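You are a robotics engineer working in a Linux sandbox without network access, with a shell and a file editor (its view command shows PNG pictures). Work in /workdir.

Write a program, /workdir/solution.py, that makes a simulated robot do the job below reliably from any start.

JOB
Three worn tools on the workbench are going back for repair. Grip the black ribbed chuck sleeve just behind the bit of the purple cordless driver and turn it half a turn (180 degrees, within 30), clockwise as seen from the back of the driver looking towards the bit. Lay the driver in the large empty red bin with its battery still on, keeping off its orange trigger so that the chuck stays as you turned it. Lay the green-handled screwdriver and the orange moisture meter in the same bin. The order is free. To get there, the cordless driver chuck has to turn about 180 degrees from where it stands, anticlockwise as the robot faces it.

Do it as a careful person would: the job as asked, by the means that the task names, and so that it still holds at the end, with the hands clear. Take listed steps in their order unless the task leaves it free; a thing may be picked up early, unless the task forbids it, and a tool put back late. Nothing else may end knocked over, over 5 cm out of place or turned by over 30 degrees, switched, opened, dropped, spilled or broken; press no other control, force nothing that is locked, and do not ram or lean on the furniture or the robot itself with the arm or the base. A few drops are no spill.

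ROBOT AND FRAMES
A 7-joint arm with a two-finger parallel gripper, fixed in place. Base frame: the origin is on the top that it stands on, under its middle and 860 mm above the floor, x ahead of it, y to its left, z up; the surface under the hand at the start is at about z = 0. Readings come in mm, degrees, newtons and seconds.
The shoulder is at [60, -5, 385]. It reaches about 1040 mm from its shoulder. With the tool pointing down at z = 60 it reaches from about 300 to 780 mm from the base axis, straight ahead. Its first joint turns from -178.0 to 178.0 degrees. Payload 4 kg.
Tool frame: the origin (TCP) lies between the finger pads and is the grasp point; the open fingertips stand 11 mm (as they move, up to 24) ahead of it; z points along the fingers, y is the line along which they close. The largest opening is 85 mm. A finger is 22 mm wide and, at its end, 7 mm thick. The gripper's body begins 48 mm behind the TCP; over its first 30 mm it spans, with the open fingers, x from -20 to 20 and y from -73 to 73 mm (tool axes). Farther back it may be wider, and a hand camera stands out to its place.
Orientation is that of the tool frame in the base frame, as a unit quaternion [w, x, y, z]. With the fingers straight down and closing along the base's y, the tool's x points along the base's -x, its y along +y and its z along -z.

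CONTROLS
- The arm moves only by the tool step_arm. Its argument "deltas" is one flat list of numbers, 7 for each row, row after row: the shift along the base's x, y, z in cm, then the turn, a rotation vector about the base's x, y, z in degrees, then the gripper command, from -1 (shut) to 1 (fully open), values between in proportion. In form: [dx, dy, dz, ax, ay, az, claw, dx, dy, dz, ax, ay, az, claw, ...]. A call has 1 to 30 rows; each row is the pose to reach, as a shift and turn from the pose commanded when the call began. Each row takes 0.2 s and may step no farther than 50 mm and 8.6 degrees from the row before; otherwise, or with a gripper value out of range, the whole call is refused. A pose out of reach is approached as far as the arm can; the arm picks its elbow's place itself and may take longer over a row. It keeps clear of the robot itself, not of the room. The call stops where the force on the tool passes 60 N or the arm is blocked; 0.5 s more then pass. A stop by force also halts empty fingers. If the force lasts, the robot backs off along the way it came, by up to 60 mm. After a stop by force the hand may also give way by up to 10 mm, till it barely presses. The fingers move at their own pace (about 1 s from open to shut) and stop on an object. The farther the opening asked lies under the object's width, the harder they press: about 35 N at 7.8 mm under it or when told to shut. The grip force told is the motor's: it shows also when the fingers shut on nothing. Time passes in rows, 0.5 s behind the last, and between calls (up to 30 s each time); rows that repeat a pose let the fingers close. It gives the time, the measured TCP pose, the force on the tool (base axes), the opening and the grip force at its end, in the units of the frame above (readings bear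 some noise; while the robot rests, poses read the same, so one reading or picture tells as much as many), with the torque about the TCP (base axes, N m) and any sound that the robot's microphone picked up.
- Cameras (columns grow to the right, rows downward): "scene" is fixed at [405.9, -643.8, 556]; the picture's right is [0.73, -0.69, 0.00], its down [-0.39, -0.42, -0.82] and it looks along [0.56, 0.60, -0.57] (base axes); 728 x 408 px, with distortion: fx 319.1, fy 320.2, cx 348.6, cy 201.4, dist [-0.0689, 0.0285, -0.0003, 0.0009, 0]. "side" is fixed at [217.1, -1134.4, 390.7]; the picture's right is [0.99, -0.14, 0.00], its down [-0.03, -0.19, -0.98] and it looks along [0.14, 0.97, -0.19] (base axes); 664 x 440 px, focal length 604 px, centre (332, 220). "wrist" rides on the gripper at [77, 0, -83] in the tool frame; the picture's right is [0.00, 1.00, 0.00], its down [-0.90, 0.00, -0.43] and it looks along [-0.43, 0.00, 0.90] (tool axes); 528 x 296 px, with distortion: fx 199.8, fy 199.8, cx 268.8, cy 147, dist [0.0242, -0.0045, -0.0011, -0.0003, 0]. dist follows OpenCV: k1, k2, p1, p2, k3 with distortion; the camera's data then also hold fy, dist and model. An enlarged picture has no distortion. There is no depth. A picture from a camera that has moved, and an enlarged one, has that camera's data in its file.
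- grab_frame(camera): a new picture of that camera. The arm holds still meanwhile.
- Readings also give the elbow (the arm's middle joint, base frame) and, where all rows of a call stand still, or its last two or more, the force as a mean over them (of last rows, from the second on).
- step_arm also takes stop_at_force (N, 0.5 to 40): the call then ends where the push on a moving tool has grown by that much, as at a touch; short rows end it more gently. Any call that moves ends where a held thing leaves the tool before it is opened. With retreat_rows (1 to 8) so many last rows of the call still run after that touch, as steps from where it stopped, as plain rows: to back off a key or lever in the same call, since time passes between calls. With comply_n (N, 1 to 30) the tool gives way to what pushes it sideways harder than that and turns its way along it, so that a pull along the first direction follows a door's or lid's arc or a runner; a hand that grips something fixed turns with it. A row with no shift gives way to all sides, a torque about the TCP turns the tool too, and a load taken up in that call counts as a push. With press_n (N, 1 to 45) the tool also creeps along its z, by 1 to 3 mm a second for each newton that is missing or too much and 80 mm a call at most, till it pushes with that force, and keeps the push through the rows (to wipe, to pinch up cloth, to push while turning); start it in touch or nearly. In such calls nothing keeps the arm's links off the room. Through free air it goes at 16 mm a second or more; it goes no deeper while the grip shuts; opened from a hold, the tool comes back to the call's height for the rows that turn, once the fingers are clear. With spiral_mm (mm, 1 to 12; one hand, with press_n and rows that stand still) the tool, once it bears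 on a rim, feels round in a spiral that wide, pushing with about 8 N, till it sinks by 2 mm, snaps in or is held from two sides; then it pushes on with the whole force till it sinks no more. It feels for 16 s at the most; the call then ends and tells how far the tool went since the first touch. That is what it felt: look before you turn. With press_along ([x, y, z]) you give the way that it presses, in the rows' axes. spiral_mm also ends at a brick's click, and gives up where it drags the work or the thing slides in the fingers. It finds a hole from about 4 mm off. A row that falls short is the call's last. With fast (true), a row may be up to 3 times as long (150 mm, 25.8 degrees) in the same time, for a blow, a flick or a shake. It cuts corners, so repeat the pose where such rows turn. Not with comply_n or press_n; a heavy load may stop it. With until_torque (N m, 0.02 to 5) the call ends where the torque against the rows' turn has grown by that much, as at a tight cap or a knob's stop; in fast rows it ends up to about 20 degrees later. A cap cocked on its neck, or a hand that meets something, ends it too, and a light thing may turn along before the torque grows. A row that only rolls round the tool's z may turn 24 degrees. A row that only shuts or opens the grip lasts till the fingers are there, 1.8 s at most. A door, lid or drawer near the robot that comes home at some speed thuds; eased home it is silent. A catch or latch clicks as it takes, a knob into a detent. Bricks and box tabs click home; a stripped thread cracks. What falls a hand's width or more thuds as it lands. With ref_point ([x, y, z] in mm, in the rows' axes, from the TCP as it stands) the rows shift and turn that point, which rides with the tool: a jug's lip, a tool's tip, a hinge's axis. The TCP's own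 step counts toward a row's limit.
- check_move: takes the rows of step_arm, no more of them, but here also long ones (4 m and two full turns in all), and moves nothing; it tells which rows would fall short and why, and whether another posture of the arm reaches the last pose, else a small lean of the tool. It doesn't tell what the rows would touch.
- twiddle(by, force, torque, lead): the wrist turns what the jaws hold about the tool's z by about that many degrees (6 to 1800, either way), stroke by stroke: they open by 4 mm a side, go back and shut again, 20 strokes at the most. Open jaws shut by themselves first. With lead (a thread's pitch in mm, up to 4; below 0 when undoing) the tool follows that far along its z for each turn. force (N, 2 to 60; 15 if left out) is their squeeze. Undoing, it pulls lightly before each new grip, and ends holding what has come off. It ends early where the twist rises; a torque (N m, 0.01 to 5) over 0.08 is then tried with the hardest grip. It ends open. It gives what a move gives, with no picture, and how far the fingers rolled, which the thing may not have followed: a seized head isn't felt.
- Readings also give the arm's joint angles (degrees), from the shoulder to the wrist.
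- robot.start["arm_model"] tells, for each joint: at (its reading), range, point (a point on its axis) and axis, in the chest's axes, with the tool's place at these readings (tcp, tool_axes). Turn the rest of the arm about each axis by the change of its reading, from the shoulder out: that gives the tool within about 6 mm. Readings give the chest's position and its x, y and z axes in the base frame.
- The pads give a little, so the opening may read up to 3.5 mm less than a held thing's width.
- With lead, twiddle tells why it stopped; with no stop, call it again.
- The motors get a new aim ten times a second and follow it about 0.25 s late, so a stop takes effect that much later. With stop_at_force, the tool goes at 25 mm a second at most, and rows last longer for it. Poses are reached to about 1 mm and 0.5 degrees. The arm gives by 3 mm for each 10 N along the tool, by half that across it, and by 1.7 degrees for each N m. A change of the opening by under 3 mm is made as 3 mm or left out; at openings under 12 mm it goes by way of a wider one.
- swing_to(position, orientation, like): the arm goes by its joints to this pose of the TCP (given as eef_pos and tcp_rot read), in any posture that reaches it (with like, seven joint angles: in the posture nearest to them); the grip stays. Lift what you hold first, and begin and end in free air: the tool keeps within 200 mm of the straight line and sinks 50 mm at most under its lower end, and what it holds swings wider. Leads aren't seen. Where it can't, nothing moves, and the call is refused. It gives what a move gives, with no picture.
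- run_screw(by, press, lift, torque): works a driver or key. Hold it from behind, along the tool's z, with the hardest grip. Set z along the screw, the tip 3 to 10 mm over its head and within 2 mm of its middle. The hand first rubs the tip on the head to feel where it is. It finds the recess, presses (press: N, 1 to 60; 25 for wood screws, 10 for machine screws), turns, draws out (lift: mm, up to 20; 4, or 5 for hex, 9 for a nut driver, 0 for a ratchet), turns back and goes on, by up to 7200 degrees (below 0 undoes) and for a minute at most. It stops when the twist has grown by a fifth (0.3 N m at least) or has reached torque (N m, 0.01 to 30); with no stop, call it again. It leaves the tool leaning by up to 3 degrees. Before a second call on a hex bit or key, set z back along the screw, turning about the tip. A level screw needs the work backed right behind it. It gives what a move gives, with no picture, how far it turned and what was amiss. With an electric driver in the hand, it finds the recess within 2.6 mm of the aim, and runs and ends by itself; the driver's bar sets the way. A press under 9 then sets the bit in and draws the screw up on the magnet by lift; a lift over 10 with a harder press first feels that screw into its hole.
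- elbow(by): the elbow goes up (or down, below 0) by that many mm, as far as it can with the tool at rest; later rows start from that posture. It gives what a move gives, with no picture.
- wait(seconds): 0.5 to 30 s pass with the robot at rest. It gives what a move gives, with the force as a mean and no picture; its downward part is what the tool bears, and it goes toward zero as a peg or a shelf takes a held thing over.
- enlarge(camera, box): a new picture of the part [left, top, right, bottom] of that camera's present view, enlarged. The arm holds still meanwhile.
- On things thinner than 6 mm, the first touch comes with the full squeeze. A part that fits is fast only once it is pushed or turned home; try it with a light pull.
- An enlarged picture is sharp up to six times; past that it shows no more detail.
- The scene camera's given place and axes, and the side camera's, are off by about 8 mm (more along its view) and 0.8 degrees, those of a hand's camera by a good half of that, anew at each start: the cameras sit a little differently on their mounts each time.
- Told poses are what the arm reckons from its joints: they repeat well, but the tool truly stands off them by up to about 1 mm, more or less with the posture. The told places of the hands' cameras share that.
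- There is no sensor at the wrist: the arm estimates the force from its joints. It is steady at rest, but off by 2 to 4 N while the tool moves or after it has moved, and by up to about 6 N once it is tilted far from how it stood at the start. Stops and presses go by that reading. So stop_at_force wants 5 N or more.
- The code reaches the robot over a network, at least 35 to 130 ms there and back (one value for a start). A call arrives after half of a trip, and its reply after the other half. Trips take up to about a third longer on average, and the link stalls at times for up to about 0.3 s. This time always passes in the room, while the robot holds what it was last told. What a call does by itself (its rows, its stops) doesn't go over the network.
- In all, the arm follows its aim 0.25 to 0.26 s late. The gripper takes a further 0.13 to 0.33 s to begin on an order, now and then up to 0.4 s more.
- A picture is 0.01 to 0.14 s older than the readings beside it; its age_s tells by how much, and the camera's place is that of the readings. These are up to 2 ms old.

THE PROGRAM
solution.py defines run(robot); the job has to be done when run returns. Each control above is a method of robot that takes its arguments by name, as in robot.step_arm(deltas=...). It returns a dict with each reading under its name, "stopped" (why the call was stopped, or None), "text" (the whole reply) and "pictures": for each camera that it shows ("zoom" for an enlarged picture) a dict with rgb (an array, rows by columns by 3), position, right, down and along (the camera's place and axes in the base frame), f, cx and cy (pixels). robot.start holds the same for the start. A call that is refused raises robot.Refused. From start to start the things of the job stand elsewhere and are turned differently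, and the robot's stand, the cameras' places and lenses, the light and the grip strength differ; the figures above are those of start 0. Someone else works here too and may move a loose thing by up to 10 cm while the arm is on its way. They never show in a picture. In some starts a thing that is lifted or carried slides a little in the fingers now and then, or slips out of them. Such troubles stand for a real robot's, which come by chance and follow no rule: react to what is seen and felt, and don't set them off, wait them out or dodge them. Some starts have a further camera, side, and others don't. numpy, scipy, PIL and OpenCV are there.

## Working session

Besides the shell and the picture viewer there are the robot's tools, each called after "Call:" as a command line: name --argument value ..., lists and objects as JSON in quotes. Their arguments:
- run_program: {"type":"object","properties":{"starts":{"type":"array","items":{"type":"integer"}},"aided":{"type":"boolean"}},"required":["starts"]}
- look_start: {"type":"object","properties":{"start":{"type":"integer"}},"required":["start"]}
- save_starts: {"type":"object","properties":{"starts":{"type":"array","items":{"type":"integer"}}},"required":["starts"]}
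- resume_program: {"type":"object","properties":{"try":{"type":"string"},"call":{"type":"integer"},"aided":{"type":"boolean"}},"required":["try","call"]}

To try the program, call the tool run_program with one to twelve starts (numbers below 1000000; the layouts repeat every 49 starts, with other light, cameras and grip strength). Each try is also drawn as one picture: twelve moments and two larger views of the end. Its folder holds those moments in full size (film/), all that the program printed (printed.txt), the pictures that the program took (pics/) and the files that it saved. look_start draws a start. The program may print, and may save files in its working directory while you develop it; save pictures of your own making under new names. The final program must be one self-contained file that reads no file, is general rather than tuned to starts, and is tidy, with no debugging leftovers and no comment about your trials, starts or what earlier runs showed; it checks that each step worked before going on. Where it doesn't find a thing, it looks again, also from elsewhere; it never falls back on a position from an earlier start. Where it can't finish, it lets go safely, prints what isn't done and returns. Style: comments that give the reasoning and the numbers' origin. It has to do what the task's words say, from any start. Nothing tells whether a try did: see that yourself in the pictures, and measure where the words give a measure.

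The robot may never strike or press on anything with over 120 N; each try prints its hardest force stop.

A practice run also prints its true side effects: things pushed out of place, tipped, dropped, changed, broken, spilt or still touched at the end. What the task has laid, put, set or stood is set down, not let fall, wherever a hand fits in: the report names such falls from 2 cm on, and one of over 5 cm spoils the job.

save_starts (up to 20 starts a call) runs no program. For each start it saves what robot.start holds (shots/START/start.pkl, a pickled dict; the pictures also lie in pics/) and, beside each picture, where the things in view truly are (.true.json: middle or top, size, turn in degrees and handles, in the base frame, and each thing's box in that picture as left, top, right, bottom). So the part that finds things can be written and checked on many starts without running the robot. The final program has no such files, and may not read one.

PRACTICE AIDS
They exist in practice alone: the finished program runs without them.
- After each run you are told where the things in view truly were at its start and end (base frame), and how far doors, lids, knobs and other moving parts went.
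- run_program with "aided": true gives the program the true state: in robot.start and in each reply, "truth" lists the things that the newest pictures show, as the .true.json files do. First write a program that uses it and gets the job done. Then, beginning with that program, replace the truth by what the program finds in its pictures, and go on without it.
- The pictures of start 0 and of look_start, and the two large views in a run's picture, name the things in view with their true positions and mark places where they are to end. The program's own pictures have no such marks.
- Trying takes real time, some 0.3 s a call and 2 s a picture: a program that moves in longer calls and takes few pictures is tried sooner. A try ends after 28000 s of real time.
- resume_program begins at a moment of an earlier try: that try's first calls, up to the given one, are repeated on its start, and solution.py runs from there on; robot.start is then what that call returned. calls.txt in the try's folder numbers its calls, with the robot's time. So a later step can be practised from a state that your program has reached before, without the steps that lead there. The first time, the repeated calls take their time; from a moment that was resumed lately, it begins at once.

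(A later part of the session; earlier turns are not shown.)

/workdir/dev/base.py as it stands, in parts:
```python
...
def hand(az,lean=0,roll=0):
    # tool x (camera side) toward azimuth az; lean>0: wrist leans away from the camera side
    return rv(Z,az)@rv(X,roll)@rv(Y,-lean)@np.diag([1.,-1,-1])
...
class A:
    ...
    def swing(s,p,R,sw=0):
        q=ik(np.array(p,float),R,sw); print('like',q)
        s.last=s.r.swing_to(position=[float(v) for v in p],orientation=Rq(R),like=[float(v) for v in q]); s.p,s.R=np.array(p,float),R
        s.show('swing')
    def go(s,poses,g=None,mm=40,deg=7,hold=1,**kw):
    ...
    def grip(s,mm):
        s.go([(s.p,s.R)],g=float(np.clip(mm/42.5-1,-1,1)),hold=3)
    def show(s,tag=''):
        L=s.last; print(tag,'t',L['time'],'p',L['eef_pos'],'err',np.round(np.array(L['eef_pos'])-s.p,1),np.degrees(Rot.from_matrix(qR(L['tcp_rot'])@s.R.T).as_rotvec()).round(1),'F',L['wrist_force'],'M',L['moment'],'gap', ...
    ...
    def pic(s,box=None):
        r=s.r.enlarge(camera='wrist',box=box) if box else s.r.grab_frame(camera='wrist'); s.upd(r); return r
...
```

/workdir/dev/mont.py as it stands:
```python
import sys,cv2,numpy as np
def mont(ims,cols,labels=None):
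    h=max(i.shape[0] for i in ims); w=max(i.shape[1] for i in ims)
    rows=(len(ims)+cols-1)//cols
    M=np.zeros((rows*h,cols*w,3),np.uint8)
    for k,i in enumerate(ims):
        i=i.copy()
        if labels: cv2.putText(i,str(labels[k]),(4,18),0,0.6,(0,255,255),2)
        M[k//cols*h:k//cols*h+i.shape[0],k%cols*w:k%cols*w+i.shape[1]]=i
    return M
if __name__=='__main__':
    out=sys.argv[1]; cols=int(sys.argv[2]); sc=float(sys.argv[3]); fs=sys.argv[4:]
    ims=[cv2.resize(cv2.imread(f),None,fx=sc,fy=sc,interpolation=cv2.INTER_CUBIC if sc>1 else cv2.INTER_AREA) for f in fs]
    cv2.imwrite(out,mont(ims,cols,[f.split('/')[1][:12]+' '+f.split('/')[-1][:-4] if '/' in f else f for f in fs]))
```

```bash
cd /workdir; cut -c1-330 runs/005_start2/printed.txt | sed "s/'moves': 'turns', //; s/'name': //g; s/'shut_open.*'cordless driver'//"; python3 dev/mont.py dev/m1.png 3 1.2 $(ls runs/005_start2/pics/*.png | grep -v 000_)
```

```text
like [ 50.98  38.72  -0.    88.11  23.1   42.63 -66.65]
swing t 4.5 p [490.2, 400.0, 233.8] err [ 0.2  0.  -0.2] [-0.  -0.   0.2] F [3.2, 0.7, -0.2] M [-0.04, 0.43, -0.1] gap 85.2 0.1 q [51.3, 38.7, 0.8, 88.1, 22.3, 42.4, -65.6] {}
hover t 6.1 p [550.6, 400.0, 123.9] err [ 0.6  0.  -0.1] [-0.   0.1  0.1] F [1.1, 2.1, 0.6] M [-0.3, 0.1, -0.09] gap 85.2 0.1 q [47.4, 52.7, 2.6, 82.9, 23.1, 32.4, -64.2] {}
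at 0 t 8.8 p [547.2, 400.1, 41.3] err [-0.1  0.1 -0.2] [-0.   0.1  0.2] F [0.9, 0.4, -0.6] M [-0.11, 0.13, -0.19] gap 85.2 0.0 q [49.6, 61.2, 6.0, 83.1, 23.4, 23.9, -67.7] {}
  shut t 11.0 p [547.0, 399.8, 41.5] err [-0.3 -0.2 -0. ] [-0.1  0.1  0.1] F [0.5, -1.2, -0.4] M [0.58, 0.13, 0.09] gap 52.0 29.2 q [49.6, 61.2, 6.0, 83.0, 23.4, 24.1, -67.7] {'mean force': [0.85, 0.18, -0.22]}
{'cordless driver chuck', 'centre': [537.0, 400.0, 34.0], 'axis': [-1.0, 0.0, 0.0], 'pivot': [550.0, 400.0, 34.0], 'now': -0.0, , 'centre': [635.0, 467.0, 34.0], 'size': [150.0, 68.0, 194.0], 'yaw': 180.0, 'tilt': 90, 'foot_top_z': [0.0, 68.0], 'handl
at 5 t 13.9 p [541.9, 399.9, 41.4] err [-0.4 -0.1 -0.1] [-0.1  0.1  0.1] F [1.7, 0.3, 0.1] M [-0.11, 0.08, -0.04] gap 70.8 0.0 q [50.2, 61.0, 6.3, 83.8, 23.3, 23.6, -68.2] {}
  shut t 15.9 p [541.6, 399.7, 41.3] err [-0.7 -0.3 -0.2] [-0.2  0.2  0.1] F [-0.7, 0.2, 0.3] M [-0.24, 0.14, -0.07] gap 38.0 28.4 q [50.3, 61.0, 6.3, 83.7, 23.3, 23.9, -68.2] {'mean force': [0.26, 0.26, 0.35]}
{'cordless driver chuck', 'centre': [537.0, 400.0, 34.0], 'axis': [-1.0, 0.0, 0.0], 'pivot': [550.0, 400.0, 34.0], 'now': 0.7, , 'centre': [635.0, 467.0, 34.0], 'size': [150.0, 68.0, 194.0], 'yaw': 180.0, 'tilt': 90, 'foot_top_z': [0.0, 68.0], 'handle
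at 10 t 19.1 p [537.0, 400.1, 41.7] err [-0.3  0.1  0.2] [ 0. -0.  0.] F [2.4, -0.1, -0.1] M [0.0, 0.27, -0.16] gap 70.4 0.1 q [51.1, 60.7, 7.0, 84.8, 23.3, 22.8, -69.0] {}
  shut t 21.1 p [536.9, 399.8, 41.4] err [-0.4 -0.2 -0.1] [-0.1 -0.  -0. ] F [2.2, -0.2, 0.2] M [-0.1, 0.43, -0.02] gap 38.0 28.6 q [51.1, 60.7, 7.0, 84.9, 23.3, 22.8, -69.0] {'mean force': [2.29, -0.11, -0.03]}
{'cordless driver chuck', 'centre': [537.0, 400.0, 34.0], 'axis': [-1.0, 0.0, 0.0], 'pivot': [550.0, 400.0, 34.0], 'now': -0.1, , 'centre': [635.0, 467.0, 34.0], 'size': [150.0, 68.0, 194.0], 'yaw': 180.0, 'tilt': 90, 'foot_top_z': [0.0, 68.0], 'handl
at 15 t 24.2 p [531.9, 400.0, 41.2] err [-0.4  0.  -0.3] [ 0. -0.  0.] F [3.4, -0.3, -0.8] M [0.05, 0.38, 0.02] gap 70.4 0.0 q [51.7, 60.5, 7.3, 85.6, 23.2, 22.4, -69.5] {}
  shut t 26.4 p [532.0, 399.8, 41.1] err [-0.3 -0.2 -0.4] [-0.1 -0.  -0.1] F [3.2, -0.1, -0.2] M [-0.01, 0.35, -0.28] gap 38.0 28.8 q [51.7, 60.5, 7.3, 85.6, 23.2, 22.4, -69.5] {'mean force': [3.16, -0.32, -0.56]}
{'cordless driver chuck', 'centre': [537.0, 400.0, 34.0], 'axis': [-1.0, 0.0, 0.0], 'pivot': [550.0, 400.0, 34.0], 'now': -0.4, , 'centre': [635.0, 467.0, 34.0], 'size': [150.0, 68.0, 194.0], 'yaw': 180.0, 'tilt': 90, 'foot_top_z': [0.0, 68.0], 'handl
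back t 32.4 p [541.9, 396.0, 40.8] err [-0.4 -0.2  0.3] [ 0.1 -0.1 -0.1] F [2.5, 0.8, 1.8] M [-0.31, 0.28, 0.03] gap 56.4 0.0 q [31.0, 60.3, -3.9, 103.8, 28.2, -19.7, -67.0] {}
 shut t 34.3 p [541.9, 395.9, 40.7] err [-0.4 -0.3  0.2] [ 0.1 -0.1 -0. ] F [2.3, 1.2, 1.5] M [-0.37, 0.21, -0.21] gap 40.4 28.1 q [31.0, 60.3, -3.9, 103.8, 28.3, -19.7, -67.0] {'mean force': [2.2, 0.91, 1.56]}
 turned t 37.5 p [541.6, 402.9, 40.7] err [-0.7 -0.9  0.2] [ 0.   0.4 -0.3] F [0.1, -0.2, 0.8] M [-0.19, 0.44, -0.33] gap 40.4 27.9 q [58.8, 77.5, 9.9, 48.3, 24.9, 69.5, -62.4] {}
{'cordless driver chuck', 'centre': [537.0, 399.0, 34.0], 'axis': [-1.0, 0.0, 0.0], 'pivot': [550.0, 399.0, 34.0], 'now': 60.4, , 'centre': [635.0, 466.0, 34.0], 'size': [150.0, 68.0, 194.0], 'yaw': -180.0, 'tilt': 90, 'foot_top_z': [0.0, 68.0], 'hand
back t 42.7 p [542.1, 396.2, 40.6] err [-0.2 -0.   0.1] [-0.1  0.  -0.1] F [1.6, 0.8, -0.1] M [-0.12, 0.24, -0.02] gap 55.6 0.1 q [30.2, 60.4, -5.0, 103.5, 26.9, -18.8, -65.1] {}
 shut t 44.6 p [542.1, 395.7, 40.1] err [-0.2 -0.5 -0.4] [-0.2  0.  -0.2] F [1.1, -0.7, 0.2] M [-0.22, 0.02, 0.05] gap 38.0 28.6 q [30.2, 60.4, -5.0, 103.6, 26.9, -18.9, -65.1] {'mean force': [1.68, 0.21, 0.07]}
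 turned t 47.8 p [541.8, 402.9, 40.4] err [-0.5 -0.9 -0.1] [-0.2  0.3 -0.2] F [0.6, -2.4, -0.5] M [-0.11, 0.11, -0.49] gap 38.0 28.9 q [58.9, 77.7, 10.0, 48.1, 24.9, 69.7, -62.3] {}
{'cordless driver chuck', 'centre': [537.0, 399.0, 34.0], 'axis': [-1.0, 0.0, 0.0], 'pivot': [550.0, 399.0, 34.0], 'now': 120.1, , 'centre': [635.0, 467.0, 34.0], 'size': [150.0, 68.0, 194.0], 'yaw': -180.0, 'tilt': 90, 'foot_top_z': [0.0, 68.0], 'han
back t 53.0 p [542.2, 396.2, 40.5] err [-0.1 -0.  -0. ] [ 0.1 -0.1 -0.3] F [0.8, 1.9, 0.7] M [-0.35, -0.04, -0.26] gap 56.4 0.0 q [30.3, 60.4, -4.9, 103.7, 26.4, -19.4, -64.7] {}
 shut t 55.0 p [542.0, 396.1, 40.3] err [-0.3 -0.1 -0.2] [ 0.1 -0.1 -0.3] F [0.9, 1.2, 0.4] M [-0.19, 0.13, -0.1] gap 40.4 28.1 q [30.3, 60.5, -4.9, 103.7, 26.4, -19.4, -64.7] {'mean force': [0.92, 1.55, 0.72]}
 turned t 58.1 p [541.8, 402.9, 40.4] err [-0.5 -0.9 -0.1] [-0.2  0.3 -0.2] F [1.7, -1.3, -0.1] M [-0.1, 0.47, -0.46] gap 40.4 28.7 q [59.1, 77.7, 10.5, 48.0, 24.5, 69.7, -62.1] {}
{'cordless driver chuck', 'centre': [537.0, 399.0, 34.0], 'axis': [-1.0, 0.0, 0.0], 'pivot': [550.0, 399.0, 34.0], 'now': 179.5, , 'centre': [635.0, 467.0, 34.0], 'size': [150.0, 68.0, 194.0], 'yaw': -180.0, 'tilt': 90, 'foot_top_z': [0.0, 68.0], 'han
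over handle t 68.4 p [649.2, 483.6, 153.8] err [ 0.2 -0.4 -0.2] [ 0.1  0.2 -0.1] F [1.7, 0.5, 1.5] M [-0.1, 0.25, -0.25] gap 85.2 0.2 q [22.4, 72.7, -41.5, 40.3, 28.4, 59.8, 35.9] {}
at handle t 71.2 p [648.8, 483.9, 38.6] err [-0.2 -0.1 -0.4] [ 0.1  0.3 -0.1] F [2.4, -0.3, 0.4] M [0.0, 0.31, -0.04] gap 85.2 0.1 q [22.9, 81.8, -39.0, 40.7, 29.3, 50.2, 37.5] {'mean force': [2.67, -0.38, 0.22]}
shut t 73.5 p [648.9, 483.7, 39.0] err [-0.1 -0.3  0. ] [-0.   0.3  0.7] F [3.5, 0.3, 0.6] M [0.11, 0.35, 0.24] gap 45.2 27.8 q [22.9, 82.1, -39.3, 39.8, 29.2, 51.3, 38.7] {'mean force': [3.05, 0.04, 0.58]}
STOP stopped in row 12: the arm was blocked; the commanded pose is now the measured one time: 76.9
eef_pos: [635.9, 479.2, 40.0]
tcp_rot: [-0.109, 0.756, 0.634, 0.119]
wrist_force: [1.2, 1.2, -4.4]
mean force: [2.45, 1.62, -10.28]
moment: [-0.13, -0.67, 0.08]
finger_gap: 44.0
grasp_force: 25.0
joint angles: [22.6, 80.7, -39.5, 43.4, 31.1, 50.6, 35.3]
elbow: [445.0, 153.0, 457.0]
joints allow a turn about the tool's z of: [240.0, -150.0]
chest position: [-0.0, 0.0, 384.8]
chest axes: [[1.0, 0.0, -0.0001], [0.0, 1.0, -0.0001], [0.0001, 0.0001, 1.0]]
stops so far: 1
stopped in row 12: the arm was blocked; the commanded pose is now the measured one
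lifted t 76.9 p [635.9, 479.2, 40.0] err [0. 0. 0.] [0. 0. 0.] F [1.2, 1.2, -4.4] M [-0.13, -0.67, 0.08] gap 44.0 25.0 q [22.6, 80.7, -39.5, 43.4, 31.1, 50.6, 35.3] {'mean force': [2.45, 1.62, -10.28], 'stops so far': 1, 'stopped in row 12': 'the arm was blocked; the commanded pose is now the measured one'}
{'cordless driver', 'centre': [621.0, 463.0, 34.0], 'size': [150.0, 68.0, 194.0], 'yaw': 176.0, 'tilt': 90, 'foot_top_z': [0.0, 68.0], 'handles': [[636.0, 480.0, 34.0]]}
wait t 80.5 p [634.5, 478.4, 39.9] err [-1.4 -0.8 -0.1] [-0.2  0.   0.1] F [-0.7, 2.0, -3.6] M [-0.2, -0.73, -0.57] gap 44.0 24.3 q [22.6, 80.5, -39.4, 43.8, 31.2, 50.6, 35.1] {'mean force': [0.91, 0.78, -2.55], 'stops so far': 1}
{'cordless driver', 'centre': [619.0, 462.0, 34.0], 'size': [150.0, 68.0, 194.0], 'yaw': 176.0, 'tilt': 90, 'foot_top_z': [0.0, 68.0], 'handles': [[634.0, 479.0, 34.0]]}
down t 83.5 p [639.0, 482.8, 29.2] err [ 3.1  3.6 29.2] [ 0.3 -0.1  0. ] F [-8.8, -7.4, 32.0] M [-0.06, -0.02, -0.03] gap 44.4 25.3 q [22.1, 81.5, -39.3, 44.8, 31.1, 47.0, 35.6] {'mean force': [-8.08, -7.16, 32.16], 'stops so far': 1}
open t 86.6 p [638.9, 482.8, 29.3] err [ 3.   3.6 29.3] [ 0.3 -0.  -0.1] F [1.9, -1.4, -0.5] M [0.19, 0.3, -0.05] gap 85.2 0.0 q [22.1, 81.3, -39.2, 44.9, 30.9, 46.9, 35.6] {'mean force': [1.79, -1.59, -0.68], 'stops so far': 1}
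{'cordless driver chuck', 'centre': [521.0, 403.0, 34.0], 'axis': [-1.0, 0.06, 0.0], 'pivot': [534.0, 403.0, 34.0], 'now': 179.2, , 'centre': [623.0, 464.0, 34.0], 'size': [150.0, 68.0, 194.0], 'yaw': 176.0, 'tilt': 90, 'foot_top_z': [0.0, 68.0], 'han
```

View /workdir/dev/m1.png

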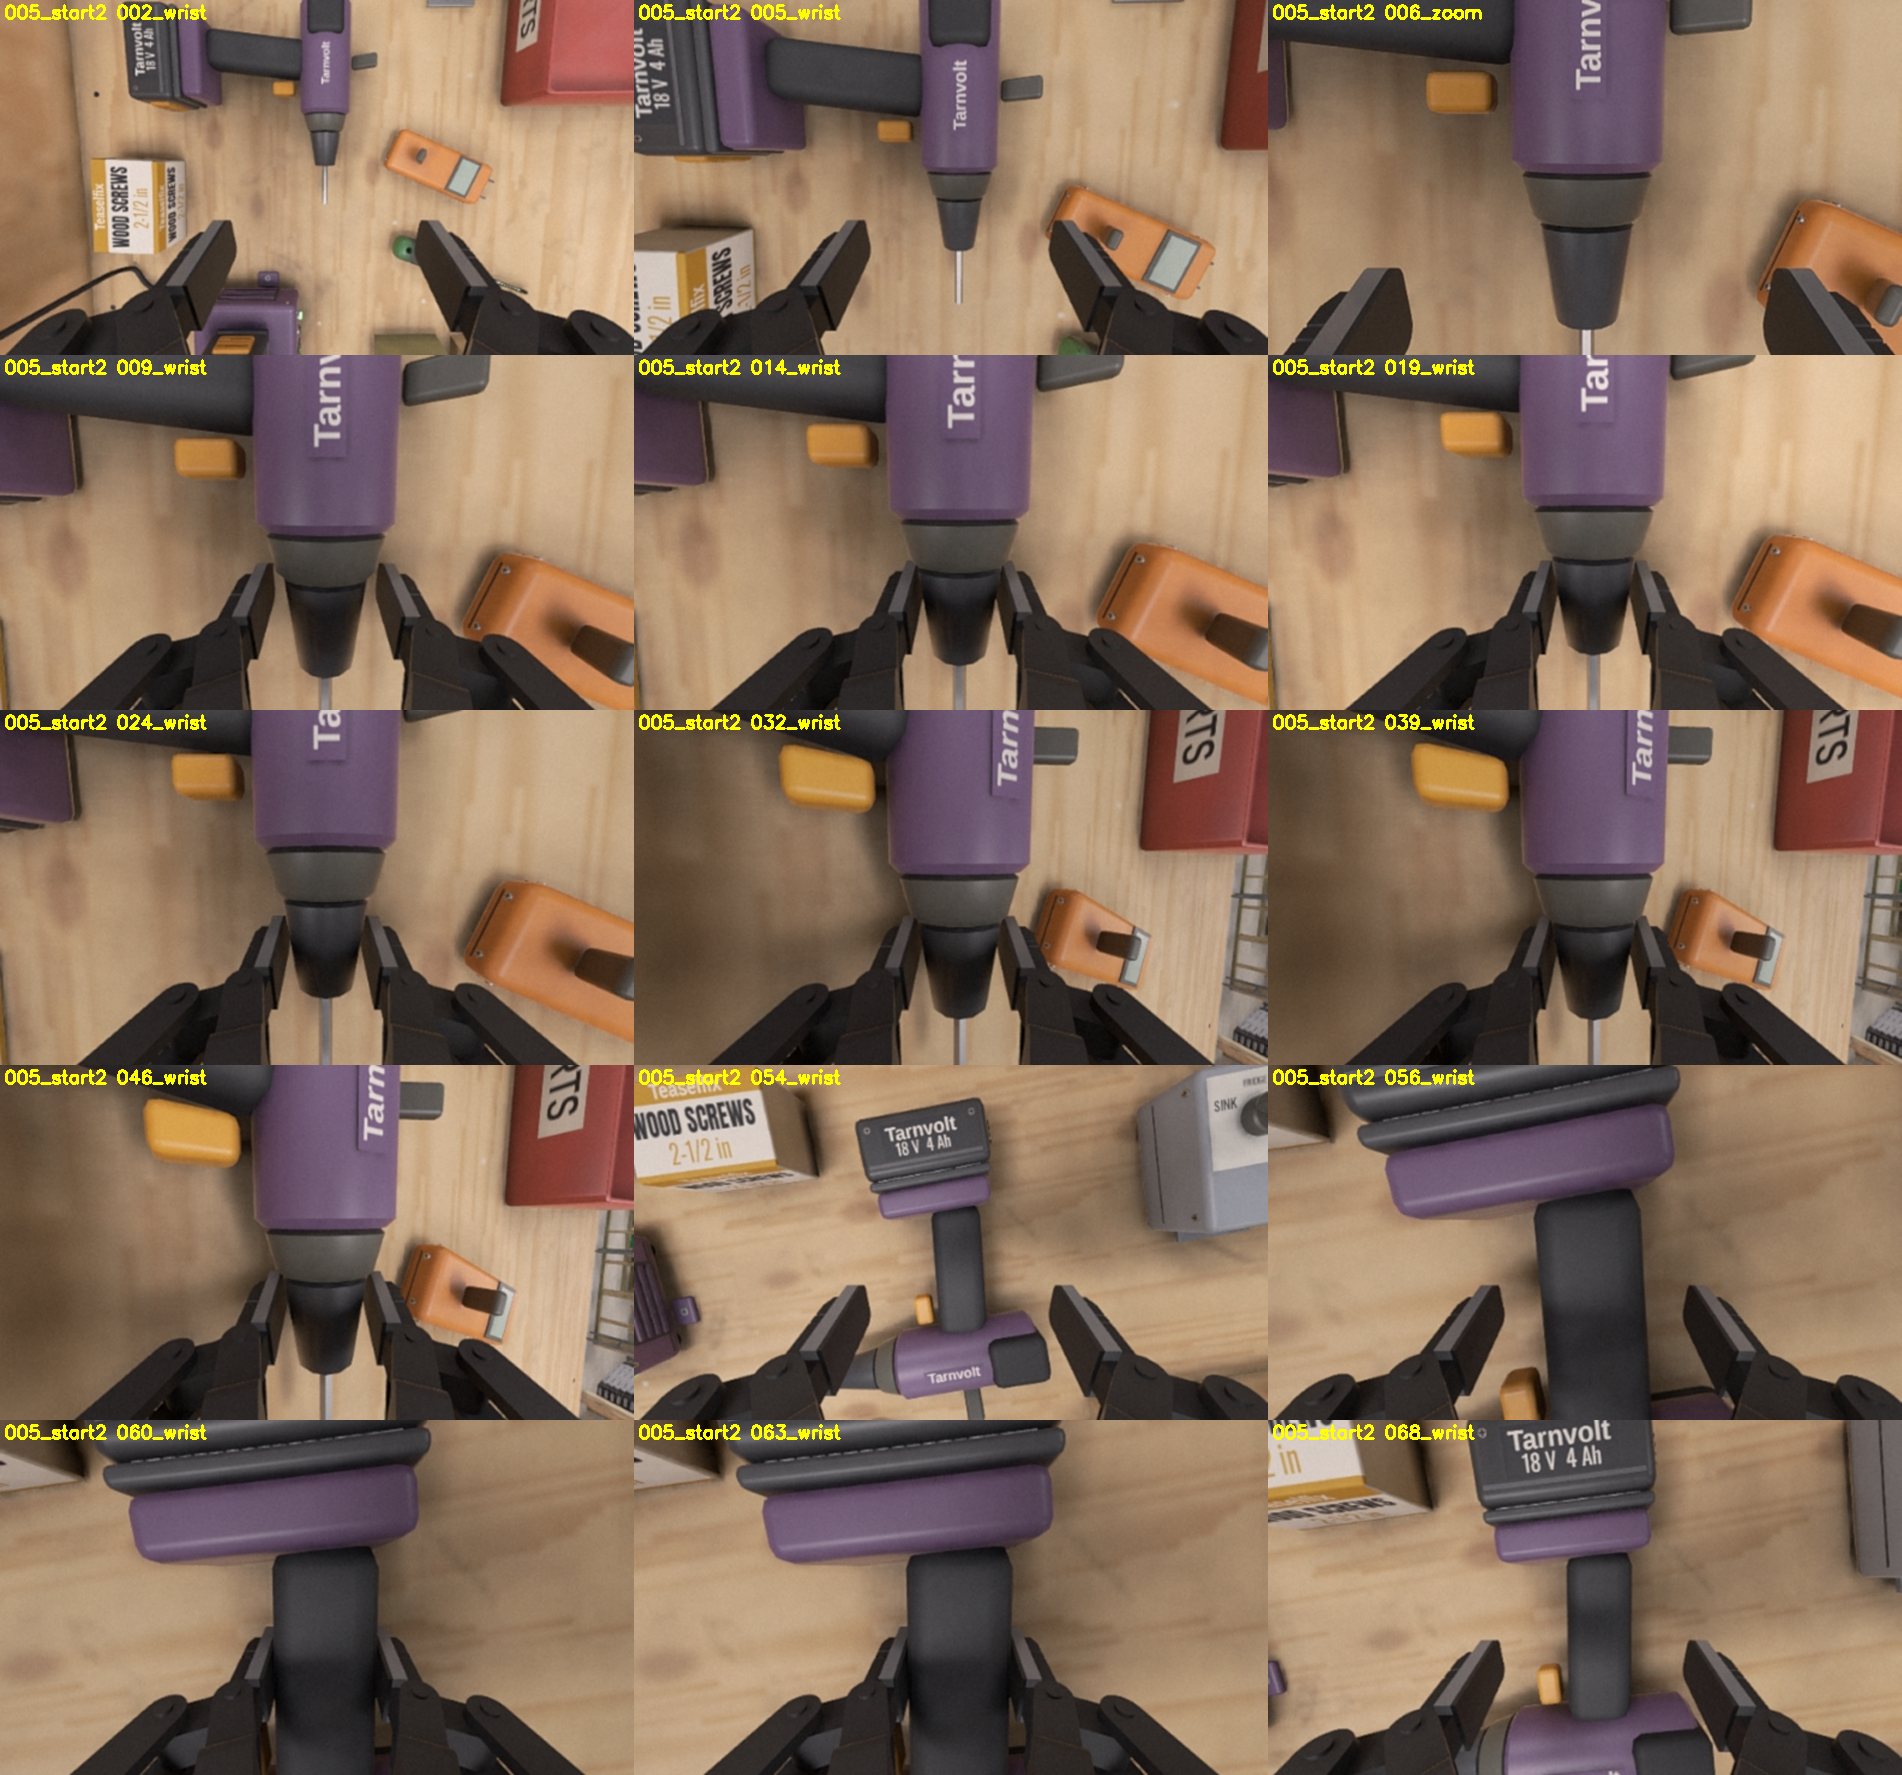

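```bash
cd /workdir; tail -14 runs/005_start2/calls.txt; cat > dev/e3.py <<'E'
def run(robot):
    a=A(robot); a.g=-1; a.show('start'); print(robot.start['text'])
    for k in range(10):
        a.go([(a.p+Z*4,a.R)],hold=3); a.show('up%d'%k)
    a.pic(); print(a.T['cordless driver'])
    a.last=robot.wait(seconds=3); a.show('wait')
    print(robot.check_move(deltas=[0,0,4,0,0,0,-1])['text'])
E
cat dev/base.py dev/e3.py > solution.py
```

```text
40 65.2 s step_arm
41 68.4 s step_arm
42 68.5 s grab_frame
43 71.2 s step_arm
44 71.3 s grab_frame
45 73.5 s step_arm
46 76.9 s step_arm
47 77.0 s grab_frame
48 80.5 s wait
49 80.6 s grab_frame
50 83.5 s step_arm
51 86.6 s step_arm
52 87.9 s step_arm
53 88.0 s grab_frame
```

Call:
resume_program --try "runs/005_start2" --call 45 --aided true

```text
start 2: the program ran to its end; ended at 91 s after 13 calls; force stops 0; side effects: driver is still touched; picture: runs/006_start2/film.png
truly, at the start (base frame, mm): cordless driver chuck middle [537.0, 400.0, 34.0], turned to -0.0 degrees (shut 0.0, open 360.0); cross screwdriver middle [375.0, 209.0, 15.0], turned -111.0 degrees; bad parts bin top [745.0, -2.0, 4.0], turned 180.0 degrees; cordless driver middle [635.0, 467.0, 34.0], turned 180.0 degrees; moisture meter middle [514.0, 247.0, 14.0], turned 157.0 degrees; parts bin middle [745.0, -2.0, 35.0], turned 180.0 degrees; moisture meter power switch middle [530.0, 284.0, 44.0], turned to -0.0 degrees (shut 0.0, open 50.0); black screw middle [820.0, 205.0, 102.0], slid to 0.0 (shut 0.0, open 25.0)
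truly, at the end (base frame, mm): cordless driver chuck middle [518.0, 402.0, 34.0], turned to 179.2 degrees (shut 0.0, open 360.0); cross screwdriver middle [375.0, 209.0, 15.0], turned -111.0 degrees; bad parts bin top [745.0, -2.0, 4.0], turned 180.0 degrees; cordless driver middle [620.0, 462.0, 34.0], turned 176.0 degrees; moisture meter middle [514.0, 247.0, 14.0], turned 157.0 degrees; cordless driver trigger middle [594.0, 446.0, 34.0], slid to -0.0 (shut 0.0, open 8.0); battery pack middle [633.0, 583.0, 34.0], turned 176.0 degrees; cordless driver direction switch middle [618.0, 349.0, 40.0], turned to 0.0 degrees (shut 0.0, open 50.0); moisture meter power switch middle [530.0, 284.0, 44.0], turned to -0.0 degrees (shut 0.0, open 50.0); box of wood screws middle [470.0, 630.0, 30.0], turned -2.0 degrees; label printer text dial middle [875.0, 558.0, 82.0], turned to 0.0 degrees (shut 0.0, open 120.0); label printer cord middle [828.0, 658.0, 57.0]; first nail middle [830.0, 275.0, 102.0], slid to 0.0 (shut 0.0, open 25.0); label printer print button middle [925.0, 505.0, 77.0], slid to -0.0 (shut 0.0, open 5.0); label printer plug middle [800.0, 680.0, 200.0], turned 0.0 degrees; label printer middle [951.0, 532.0, 35.0], turned 0.0 degrees
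truly, parts that move: cordless driver chuck turns from 0 (shut) to 360 (open) degrees: -0 at the start, -0.5 to 179.5 on the way, 179.2 at the end; moisture meter power switch turns from 0 (shut) to 50 (open) degrees: -0 at the start, -0 to -0 on the way, -0 at the end; black screw slides from 0 (shut) to 25 (open) mm: 0 at the start, 0 to 0 on the way, 0 at the end; cordless driver trigger slides from 0 (shut) to 8 (open) mm: -0 at the start, -0 to -0 on the way, -0 at the end; cordless driver direction switch turns from 0 (shut) to 50 (open) degrees: 0 at the start, 0 to 0 on the way, 0 at the end; first nail slides from 0 (shut) to 25 (open) mm: 0 at the start, 0 to 0 on the way, 0 at the end; label printer text dial turns from 0 (shut) to 120 (open) degrees: 0 at the start, 0 to 0 on the way, 0 at the end; label printer print button slides from 0 (shut) to 5 (open) mm: -0 at the start, -0 to -0 on the way, -0 at the end
3 p [642.3, 481.3, 39.8] err [ -6.6  -2.3 -19. ] [-0.6  0.3 -0.5] F [1.2, 1.8, -10.7] M [-0.42, -0.22, -0.31] gap 44.0 24.1 q [22.9, 81.1, -38.6, 41.9, 29.3, 50.7, 36.9] {'mean force': [1.29, 1.7, -10.8]}
up5 t 81.6 p [640.7, 481.1, 39.9] err [ -8.2  -2.5 -22.9] [-0.9  0.5 -0.6] F [0.7, 2.1, -9.9] M [-0.44, -0.08, -0.11] gap 44.0 24.4 q [23.0, 81.0, -38.5, 42.0, 29.3, 50.9, 36.7] {'mean force': [1.23, 1.42, -9.66]}
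STOP stopped in row 4: the arm was blocked; the commanded pose is now the measured one time: 83.5
eef_pos: [640.4, 480.9, 40.0]
tcp_rot: [-0.11, 0.756, 0.634, 0.121]
wrist_force: [1.6, 0.3, -5.3]
mean force: [1.82, 1.49, -10.54]
moment: [-0.25, 0.07, -0.08]
finger_gap: 44.0
grasp_force: 24.9
joint angles: [23.1, 80.8, -38.1, 42.1, 28.9, 50.8, 36.7]
elbow: [444.1, 156.9, 456.1]
joints allow a turn about the tool's z of: [240.0, -150.0]
chest position: [-0.1, 0.0, 384.8]
chest axes: [[1.0, 0.0, -0.0001], [0.0, 1.0, -0.0001], [0.0001, 0.0001, 1.0]]
stops so far: 1
stopped in row 4: the arm was blocked; the commanded pose is now the measured one
up6 t 83.5 p [640.4, 480.9, 40.0] err [0. 0. 0.] [0. 0. 0.] F [1.6, 0.3, -5.3] M [-0.25, 0.07, -0.08] gap 44.0 24.9 q [23.1, 80.8, -38.1, 42.1, 28.9, 50.8, 36.7] {'mean force': [1.82, 1.49, -10.54], 'stops so far': 1, 'stopped in row 4': 'the arm was blocked; the commanded pose is now the measured one'}
up7 t 84.8 p [639.0, 480.2, 39.9] err [-1.4 -0.7 -4.1] [-0.2 -0.1 -0. ] F [2.1, 0.6, -9.9] M [-0.29, 0.16, -0.3] gap 44.0 24.4 q [23.1, 80.6, -37.9, 42.6, 29.0, 50.6, 36.4] {'mean force': [2.76, 0.89, -9.48], 'stops so far': 1}
up8 t 86.2 p [637.1, 479.3, 40.2] err [-3.3 -1.6 -7.8] [-0.3  0.   0.1] F [2.5, 0.9, -11.6] M [-0.38, -0.16, -0.25] gap 44.0 24.2 q [23.2, 80.4, -37.8, 43.0, 29.0, 50.6, 36.2] {'mean force': [3.14, 0.7, -10.98], 'stops so far': 1}
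up9 t 87.6 p [635.4, 478.5, 40.2] err [ -5.   -2.4 -11.8] [-0.5  0.   0.1] F [1.9, 1.0, -9.3] M [-0.51, 0.04, 0.01] gap 44.0 24.4 q [23.1, 80.2, -37.7, 43.5, 29.1, 50.5, 36.0] {'mean force': [1.89, 1.63, -10.56], 'stops so far': 1}
{'name': 'cordless driver', 'centre': [620.0, 462.0, 34.0], 'size': [150.0, 68.0, 194.0], 'yaw': 176.0, 'tilt': 90, 'foot_top_z': [0.0, 68.0], 'handles': [[635.0, 479.0, 34.0]]}
wait t 91.2 p [635.3, 478.5, 40.4] err [ -5.1  -2.4 -11.6] [-0.5  0.1 -0.1] F [2.1, -1.0, -10.2] M [0.01, 0.28, -0.04] gap 44.0 24.4 q [23.1, 80.2, -37.7, 43.4, 29.1, 50.6, 35.9] {'mean force': [1.81, 0.45, -10.25], 'stops so far': 1}
every row is in reach
```

```bash
cd /workdir; cat > dev/e4.py <<'E'
def run(robot):
    a=A(robot); a.pic()
    h=np.array([649,485,34.]); R=hand(84,20)
    a.swing(h+Z*150,R); a.pic(); print(a.T['cordless driver'])
    h=np.array(a.T['cordless driver']['handles'][0]);
    a.go([(h+Z*3,R)],mm=15,hold=3); a.show('at handle')
    a.grip(0); a.show('shut'); a.pic()
    a.go([(a.p+[0,-90,0],R)],mm=8,hold=3); a.show('drag1')
    a.go([(a.p+[-170,0,0],R)],mm=8,hold=3); a.show('drag2'); a.pic(); print(a.T['cordless driver'])
    for k in range(3):
        a.go([(a.p+Z*10,a.R)],mm=4,hold=4); a.show('up%d'%k)
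    a.pic(); print(a.T['cordless driver'])
    a.last=robot.wait(seconds=3); a.show('wait')
    a.pic(); print(a.T['cordless driver'])
    a.go([(a.p+Z*70,a.R)],mm=8,hold=4); a.show('up'); a.pic(); print(a.T['cordless driver'])
    a.go([(np.array([520,0,a.p[2]]),hand(0,20))],mm=15,deg=3,hold=4); a.show('round'); a.pic(); print(a.T['cordless driver'])
    a.go([(np.array([520,0,200]),hand(0,20))],mm=15,deg=3,hold=4); a.show('high'); a.pic(); print(a.T['cordless driver'])
    for k in range(14):
        if not a.go([(a.p+X*20,a.R)],mm=8,hold=4): break
        a.show('out')
        if a.last['eef_pos'][2]<180: break
    a.pic(); print(a.T['cordless driver'])
E
cat dev/base.py dev/e4.py > solution.py
```

```text
(no output)
```

Call:
run_program --starts '[36]' --aided true

```text
start 36: the program ran to its end; ended at 73 s after 36 calls; force stops 0; side effects: driver is still touched; picture: runs/007_start36/film.png
truly, at the start (base frame, mm): cordless driver chuck middle [537.0, 400.0, 34.0], turned to -0.0 degrees (shut 0.0, open 360.0); cross screwdriver middle [282.0, -44.0, 15.0], turned 126.0 degrees; bad parts bin top [779.0, -18.0, 4.0], turned -7.0 degrees; cordless driver middle [635.0, 467.0, 34.0], turned 180.0 degrees; moisture meter middle [540.0, 157.0, 14.0], turned -174.0 degrees; moisture meter power switch middle [535.0, 198.0, 44.0], turned to -0.0 degrees (shut 0.0, open 50.0); black screw middle [820.0, 205.0, 102.0], slid to 0.0 (shut 0.0, open 25.0); parts bin middle [779.0, -18.0, 35.0], turned -7.0 degrees; cordless driver direction switch middle [640.0, 354.0, 40.0], turned to 0.0 degrees (shut 0.0, open 50.0); first nail middle [830.0, 275.0, 102.0], slid to 0.0 (shut 0.0, open 25.0); brass screw middle [880.0, 205.0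, 102.0], slid to 0.0 (shut 0.0, open 25.0)
truly, at the end (base frame, mm): cordless driver chuck middle [644.0, 93.0, 95.0], turned to 0.0 degrees (shut 0.0, open 360.0); cross screwdriver middle [282.0, -44.0, 15.0], turned 126.0 degrees; bad parts bin top [773.0, -17.0, 4.0], turned -6.0 degrees; cordless driver middle [719.0, 2.0, 77.0], turned 96.0 degrees; moisture meter middle [540.0, 157.0, 14.0], turned -174.0 degrees; cordless driver trigger middle [699.0, 25.0, 82.0], slid to -0.0 (shut 0.0, open 8.0); parts bin middle [773.0, -17.0, 35.0], turned -6.0 degrees; battery pack middle [836.0, 9.0, 44.0], turned 96.0 degrees; cordless driver direction switch middle [613.0, -14.0, 115.0], turned to 0.0 degrees (shut 0.0, open 50.0); black screw middle [820.0, 205.0, 102.0], slid to 0.0 (shut 0.0, open 25.0); brass screw middle [880.0, 205.0, 102.0], slid to 0.0 (shut 0.0, open 25.0); moisture meter power switch middle [535.0, 198.0, 44.0], turned to -0.0 degrees (shut 0.0, open 50.0); zinc screw middle [940.0, 205.0, 102.0], slid to 0.0 (shut 0.0, open 25.0); first nail middle [830.0, 275.0, 102.0], slid to 0.0 (shut 0.0, open 25.0); second nail middle [910.0, 275.0, 102.0], slid to 0.0 (shut 0.0, open 25.0); green deck screw middle [1000.0, 205.0, 77.0], slid to 24.5 (shut 0.0, open 25.0)
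truly, parts that move: cordless driver chuck turns from 0 (shut) to 360 (open) degrees: -0 at the start, -0 to -0 on the way, 0 at the end; moisture meter power switch turns from 0 (shut) to 50 (open) degrees: -0 at the start, -0 to -0 on the way, -0 at the end; black screw slides from 0 (shut) to 25 (open) mm: 0 at the start, 0 to 0 on the way, 0 at the end; cordless driver direction switch turns from 0 (shut) to 50 (open) degrees: 0 at the start, 0 to 0 on the way, 0 at the end; first nail slides from 0 (shut) to 25 (open) mm: 0 at the start, 0 to 0 on the way, 0 at the end; brass screw slides from 0 (shut) to 25 (open) mm: 0 at the start, 0 to 0 on the way, 0 at the end; cordless driver trigger slides from 0 (shut) to 8 (open) mm: -0 at the start, -0 to -0 on the way, -0 at the end; label printer text dial turns from 0 (shut) to 120 (open) degrees: 0 at the start, 0 to 0 on the way, 0 at the end
9.8] err [-0.7  0.2 -0.2] [-0.1  0.2  0.1] F [0.8, -1.2, -15.3] M [-0.26, -0.03, 0.0] gap 44.0 29.2 q [17.4, 37.4, 26.3, 103.4, -37.7, 26.6, 33.1] {'mean force': [0.7, -1.16, -15.3]}
out t 57.2 p [639.9, -0.1, 199.0] err [-0.1 -0.1 -1. ] [-0.1  0.3  0.1] F [-1.2, 2.4, -14.6] M [-0.76, -0.18, -0.26] gap 44.0 28.6 q [17.2, 39.5, 26.8, 99.2, -37.1, 28.9, 31.7] {'mean force': [-1.04, 1.99, -14.67]}
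out t 59.9 p [660.0, 0.4, 199.5] err [ 0.   0.4 -0.5] [-0.2  0.3  0.2] F [-1.2, -0.2, -15.8] M [-0.42, -0.31, -0.04] gap 44.0 29.3 q [17.1, 41.6, 27.4, 94.9, -36.4, 31.4, 30.1] {'mean force': [-1.2, 0.72, -16.0]}
out t 61.9 p [680.2, 0.3, 199.6] err [ 0.2  0.3 -0.4] [-0.1  0.3  0.1] F [-1.0, 0.4, -16.5] M [-0.49, -0.28, -0.24] gap 44.0 29.0 q [16.7, 43.7, 27.9, 90.6, -35.9, 33.7, 28.6] {'mean force': [-0.98, 0.64, -16.53]}
out t 63.8 p [699.9, -0.1, 199.5] err [-0.1 -0.1 -0.5] [-0.1  0.3  0.1] F [-1.1, -0.5, -15.6] M [-0.4, -0.23, -0.05] gap 44.0 28.6 q [16.2, 45.8, 28.3, 86.0, -35.4, 36.2, 27.1] {'mean force': [-1.01, -0.22, -15.44]}
out t 65.8 p [719.7, -0.2, 198.9] err [-0.3 -0.2 -1.1] [-0.2  0.3  0.1] F [1.1, 1.4, -16.6] M [-0.68, 0.02, 0.03] gap 44.0 28.9 q [15.6, 48.0, 28.6, 81.3, -34.9, 38.7, 25.5] {'mean force': [0.87, 1.3, -17.06]}
out t 68.5 p [740.4, 0.5, 200.0] err [0.4 0.5 0. ] [-0.1  0.4  0.1] F [-0.3, 1.0, -15.6] M [-0.55, 0.03, -0.36] gap 44.0 29.2 q [15.0, 50.3, 29.1, 76.0, -34.4, 41.6, 23.7] {'mean force': [-0.71, 0.08, -14.31]}
out t 70.5 p [759.9, 0.4, 199.6] err [-0.1  0.4 -0.4] [-0.1  0.5  0.1] F [-2.1, 0.4, -16.7] M [-0.54, -0.2, -0.13] gap 44.0 28.8 q [15.3, 53.2, 31.8, 70.7, -36.5, 45.3, 23.5] {'mean force': [-2.34, 0.19, -16.86]}
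STOP stopped in row 7: the arm was blocked; the commanded pose is now the measured one time: 72.7
eef_pos: [738.0, -9.4, 76.9]
tcp_rot: [0.022, 0.996, 0.005, 0.085]
wrist_force: [2.1, 0.6, -14.4]
mean force: [0.32, 0.38, -14.94]
moment: [-0.38, 0.07, -0.13]
finger_gap: 44.0
grasp_force: 29.0
joint angles: [14.8, 66.3, 33.1, 65.1, -37.6, 48.2, 22.4]
elbow: [435.0, 93.0, 551.1]
joints allow a turn about the tool's z of: [210.0, -200.0]
chest position: [0.0, 0.0, 384.8]
chest axes: [[1.0, 0.0001, -0.0004], [-0.0001, 1.0, 0.0], [0.0004, 0.0, 1.0]]
stops so far: 1
stopped in row 7: the arm was blocked; the commanded pose is now the measured one
{'name': 'cordless driver', 'centre': [719.0, 3.0, 77.0], 'size': [150.0, 68.0, 194.0], 'yaw': 96.0, 'tilt': 106, 'foot_top_z': [17.0, 138.0], 'handles': [[738.0, -10.0, 73.0]]}
```

```bash
cd /workdir; cut -c1-260 runs/007_start36/printed.txt | head -40; python3 dev/mont.py dev/m1.png 3 1 $(ls runs/007_start36/pics/*.png | grep -v 000_)
```

```text
like [ 33.31  66.72   0.    37.35 -17.13  63.98  56.63]
swing t 5.2 p [648.6, 484.9, 183.8] err [-0.4 -0.1 -0.2] [-0.2  0.  -0.1] F [0.9, -1.4, 2.3] M [0.23, 0.13, 0.1] gap 85.3 0.1 q [32.9, 66.9, -1.4, 37.0, -15.5, 64.2, 56.0] {}
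{'name': 'cordless driver', 'centre': [635.0, 467.0, 34.0], 'size': [150.0, 68.0, 194.0], 'yaw': 180.0, 'tilt': 90, 'foot_top_z': [0.0, 68.0], 'handles': [[649.0, 485.0, 34.0]]}
at handle t 8.5 p [648.9, 485.0, 36.9] err [-0.1  0.  -0.1] [-0.2  0.  -0.1] F [-0.3, -0.8, 0.9] M [-0.04, -0.22, 0.02] gap 85.3 0.1 q [32.4, 78.4, -3.2, 38.6, -15.6, 51.5, 59.8] {'mean force': [-0.28, -0.67, 0.8]}
shut t 10.8 p [649.8, 484.6, 37.0] err [ 0.8 -0.4  0. ] [-0.3 -0.  -0.2] F [0.8, -0.7, 0.9] M [-0.07, -0.09, 0.09] gap 44.0 28.7 q [32.3, 78.3, -3.2, 38.7, -15.6, 51.3, 59.7] {'mean force': [0.27, -0.37, 0.72]}
drag1 t 14.5 p [646.6, 398.6, 36.3] err [-2.4  3.6 -0.7] [ 0.2  0.2 -0. ] F [0.2, 5.4, -0.7] M [-0.11, 0.35, -0.17] gap 44.0 28.7 q [24.5, 71.5, -5.6, 56.5, -17.6, 42.8, 70.1] {'mean force': [-0.42, 5.06, -0.64]}
drag2 t 20.0 p [480.0, 393.7, 36.3] err [ 1.  -1.3 -0.7] [-0.1  0.1 -0.3] F [4.0, -0.3, -0.8] M [-0.01, 0.14, -0.25] gap 44.0 28.9 q [27.5, 59.2, -12.2, 94.4, -19.5, 15.1, 69.3] {'mean force': [4.39, 0.23, -1.09]}
{'name': 'cordless driver', 'centre': [465.0, 376.0, 34.0], 'size': [150.0, 68.0, 194.0], 'yaw': 180.0, 'tilt': 90, 'foot_top_z': [0.0, 68.0], 'handles': [[479.0, 394.0, 34.0]]}
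up0 t 23.0 p [478.4, 395.1, 46.4] err [-0.6  0.1 -0.6] [-0.3  0.  -0. ] F [0.4, -0.9, -16.7] M [0.03, -0.22, -0.1] gap 44.0 28.3 q [28.3, 57.8, -11.5, 94.6, -19.2, 16.3, 68.5] {'mean force': [0.04, -0.17, -16.35]}
up1 t 25.0 p [478.9, 395.5, 57.4] err [-0.1  0.5  0.4] [-0.   0.2  0. ] F [2.0, 1.1, -15.0] M [-0.24, -0.02, -0.07] gap 44.0 28.8 q [27.9, 56.6, -11.8, 94.8, -19.2, 17.3, 68.4] {'mean force': [1.88, 0.84, -15.15]}
up2 t 26.9 p [478.8, 395.2, 66.9] err [-0.2  0.2 -0.1] [-0.   0.2  0. ] F [0.4, -0.8, -17.4] M [0.13, -0.27, -0.31] gap 44.0 28.7 q [28.0, 55.4, -11.6, 94.9, -19.0, 18.4, 67.9] {'mean force': [0.43, -0.88, -17.26]}
{'name': 'cordless driver', 'centre': [464.0, 378.0, 64.0], 'size': [150.0, 68.0, 194.0], 'yaw': -180.0, 'tilt': 90, 'foot_top_z': [30.0, 99.0], 'handles': [[478.0, 395.0, 65.0]]}
wait t 30.6 p [478.8, 395.2, 67.0] err [-0.2  0.2  0. ] [-0.   0.2  0. ] F [0.4, -1.0, -17.5] M [0.16, -0.26, -0.32] gap 44.0 28.3 q [28.0, 55.4, -11.6, 94.9, -19.0, 18.4, 67.9] {'mean force': [0.42, -0.87, -17.44]}
{'name': 'cordless driver', 'centre': [464.0, 378.0, 65.0], 'size': [150.0, 68.0, 194.0], 'yaw': -180.0, 'tilt': 90, 'foot_top_z': [30.0, 99.0], 'handles': [[478.0, 395.0, 65.0]]}
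up t 33.8 p [478.8, 395.2, 137.1] err [-0.2  0.2  0.1] [-0.   0.3  0. ] F [1.0, 1.0, -16.2] M [-0.03, -0.11, -0.11] gap 44.0 29.0 q [30.5, 47.0, -7.5, 94.7, -21.6, 27.1, 67.3] {'mean force': [1.35, 0.86, -16.07]}
{'name': 'cordless driver', 'centre': [464.0, 378.0, 135.0], 'size': [150.0, 68.0, 194.0], 'yaw': -180.0, 'tilt': 90, 'foot_top_z': [100.0, 169.0], 'handles': [[478.0, 395.0, 135.0]]}
round t 42.2 p [520.1, 0.5, 137.2] err [0.1 0.5 0.2] [-0.1  0.1  0.1] F [-0.3, 0.8, -16.8] M [-0.46, -0.14, -0.31] gap 44.0 28.8 q [-0.3, 36.2, -0.2, 124.0, -42.7, -0.2, 42.9] {'mean force': [-0.31, 0.84, -16.74]}
{'name': 'cordless driver', 'centre': [501.0, 13.0, 135.0], 'size': [150.0, 68.0, 194.0], 'yaw': 96.0, 'tilt': 90, 'foot_top_z': [100.0, 169.0], 'handles': [[520.0, 1.0, 135.0]]}
high t 44.6 p [520.2, -0.0, 200.4] err [ 0.2 -0.   0.4] [-0.1  0.1  0.1] F [-0.4, 2.6, -16.5] M [-0.64, 0.05, -0.25] gap 44.0 28.2 q [15.9, 27.7, 21.4, 122.2, -42.1, 15.4, 40.8] {'mean force': [-0.4, 2.32, -16.26]}
{'name': 'cordless driver', 'centre': [501.0, 13.0, 198.0], 'size': [150.0, 68.0, 194.0], 'yaw': 96.0, 'tilt': 90, 'foot_top_z': [163.0, 232.0], 'handles': [[520.0, 1.0, 198.0]]}
out t 46.6 p [540.0, 0.1, 200.1] err [0.  0.1 0.1] [-0.1  0.1  0.1] F [0.4, 0.3, -17.0] M [-0.52, 0.03, -0.24] gap 44.0 29.4 q [16.5, 29.6, 22.6, 118.6, -41.1, 17.5, 39.3] {'mean force': [-0.14, 0.5, -16.59]}
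out t 48.6 p [560.0, 0.0, 200.2] err [0.  0.  0.2] [-0.1  0.2  0.1] F [-0.7, 0.8, -16.3] M [-0.52, -0.07, -0.11] gap 44.0 28.6 q [16.9, 31.5, 23.8, 114.9, -40.1, 19.8, 37.7] {'mean force': [-0.34, 0.89, -16.23]}
out t 50.5 p [579.7, -0.1, 199.4] err [-0.3 -0.1 -0.6] [-0.1  0.2  0.1] F [0.4, 0.1, -15.6] M [-0.44, 0.1, -0.15] gap 44.0 28.6 q [17.1, 33.5, 24.6, 111.3, -39.3, 21.9, 36.3] {'mean force': [0.05, 0.42, -15.72]}
out t 53.3 p [599.7, -0.4, 199.4] err [-0.3 -0.4 -0.6] [-0.1  0.2  0.1] F [-0.9, 0.6, -15.5] M [-0.58, -0.18, -0.08] gap 44.0 27.9 q [17.3, 35.5, 25.5, 107.3, -38.5, 24.3, 34.7] {'mean force': [-0.81, 0.71, -15.72]}
out t 55.2 p [619.3, 0.2, 199.8] err [-0.7  0.2 -0.2] [-0.1  0.2  0.1] F [0.8, -1.2, -15.3] M [-0.26, -0.03, 0.0] gap 44.0 29.2 q [17.4, 37.4, 26.3, 103.4, -37.7, 26.6, 33.1] {'mean force': [0.7, -1.16, -15.3]}
out t 57.2 p [639.9, -0.1, 199.0] err [-0.1 -0.1 -1. ] [-0.1  0.3  0.1] F [-1.2, 2.4, -14.6] M [-0.76, -0.18, -0.26] gap 44.0 28.6 q [17.2, 39.5, 26.8, 99.2, -37.1, 28.9, 31.7] {'mean force': [-1.04, 1.99, -14.67]}
out t 59.9 p [660.0, 0.4, 199.5] err [ 0.   0.4 -0.5] [-0.2  0.3  0.2] F [-1.2, -0.2, -15.8] M [-0.42, -0.31, -0.04] gap 44.0 29.3 q [17.1, 41.6, 27.4, 94.9, -36.4, 31.4, 30.1] {'mean force': [-1.2, 0.72, -16.0]}
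out t 61.9 p [680.2, 0.3, 199.6] err [ 0.2  0.3 -0.4] [-0.1  0.3  0.1] F [-1.0, 0.4, -16.5] M [-0.49, -0.28, -0.24] gap 44.0 29.0 q [16.7, 43.7, 27.9, 90.6, -35.9, 33.7, 28.6] {'mean force': [-0.98, 0.64, -16.53]}
out t 63.8 p [699.9, -0.1, 199.5] err [-0.1 -0.1 -0.5] [-0.1  0.3  0.1] F [-1.1, -0.5, -15.6] M [-0.4, -0.23, -0.05] gap 44.0 28.6 q [16.2, 45.8, 28.3, 86.0, -35.4, 36.2, 27.1] {'mean force': [-1.01, -0.22, -15.44]}
out t 65.8 p [719.7, -0.2, 198.9] err [-0.3 -0.2 -1.1] [-0.2  0.3  0.1] F [1.1, 1.4, -16.6] M [-0.68, 0.02, 0.03] gap 44.0 28.9 q [15.6, 48.0, 28.6, 81.3, -34.9, 38.7, 25.5] {'mean force': [0.87, 1.3, -17.06]}
out t 68.5 p [740.4, 0.5, 200.0] err [0.4 0.5 0. ] [-0.1  0.4  0.1] F [-0.3, 1.0, -15.6] M [-0.55, 0.03, -0.36] gap 44.0 29.2 q [15.0, 50.3, 29.1, 76.0, -34.4, 41.6, 23.7] {'mean force': [-0.71, 0.08, -14.31]}
out t 70.5 p [759.9, 0.4, 199.6] err [-0.1  0.4 -0.4] [-0.1  0.5  0.1] F [-2.1, 0.4, -16.7] M [-0.54, -0.2, -0.13] gap 44.0 28.8 q [15.3, 53.2, 31.8, 70.7, -36.5, 45.3, 23.5] {'mean force': [-2.34, 0.19, -16.86]}
STOP stopped in row 7: the arm was blocked; the commanded pose is now the measured one time: 72.7
eef_pos: [738.0, -9.4, 76.9]
tcp_rot: [0.022, 0.996, 0.005, 0.085]
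wrist_force: [2.1, 0.6, -14.4]
mean force: [0.32, 0.38, -14.94]
moment: [-0.38, 0.07, -0.13]
finger_gap: 44.0
grasp_force: 29.0
```

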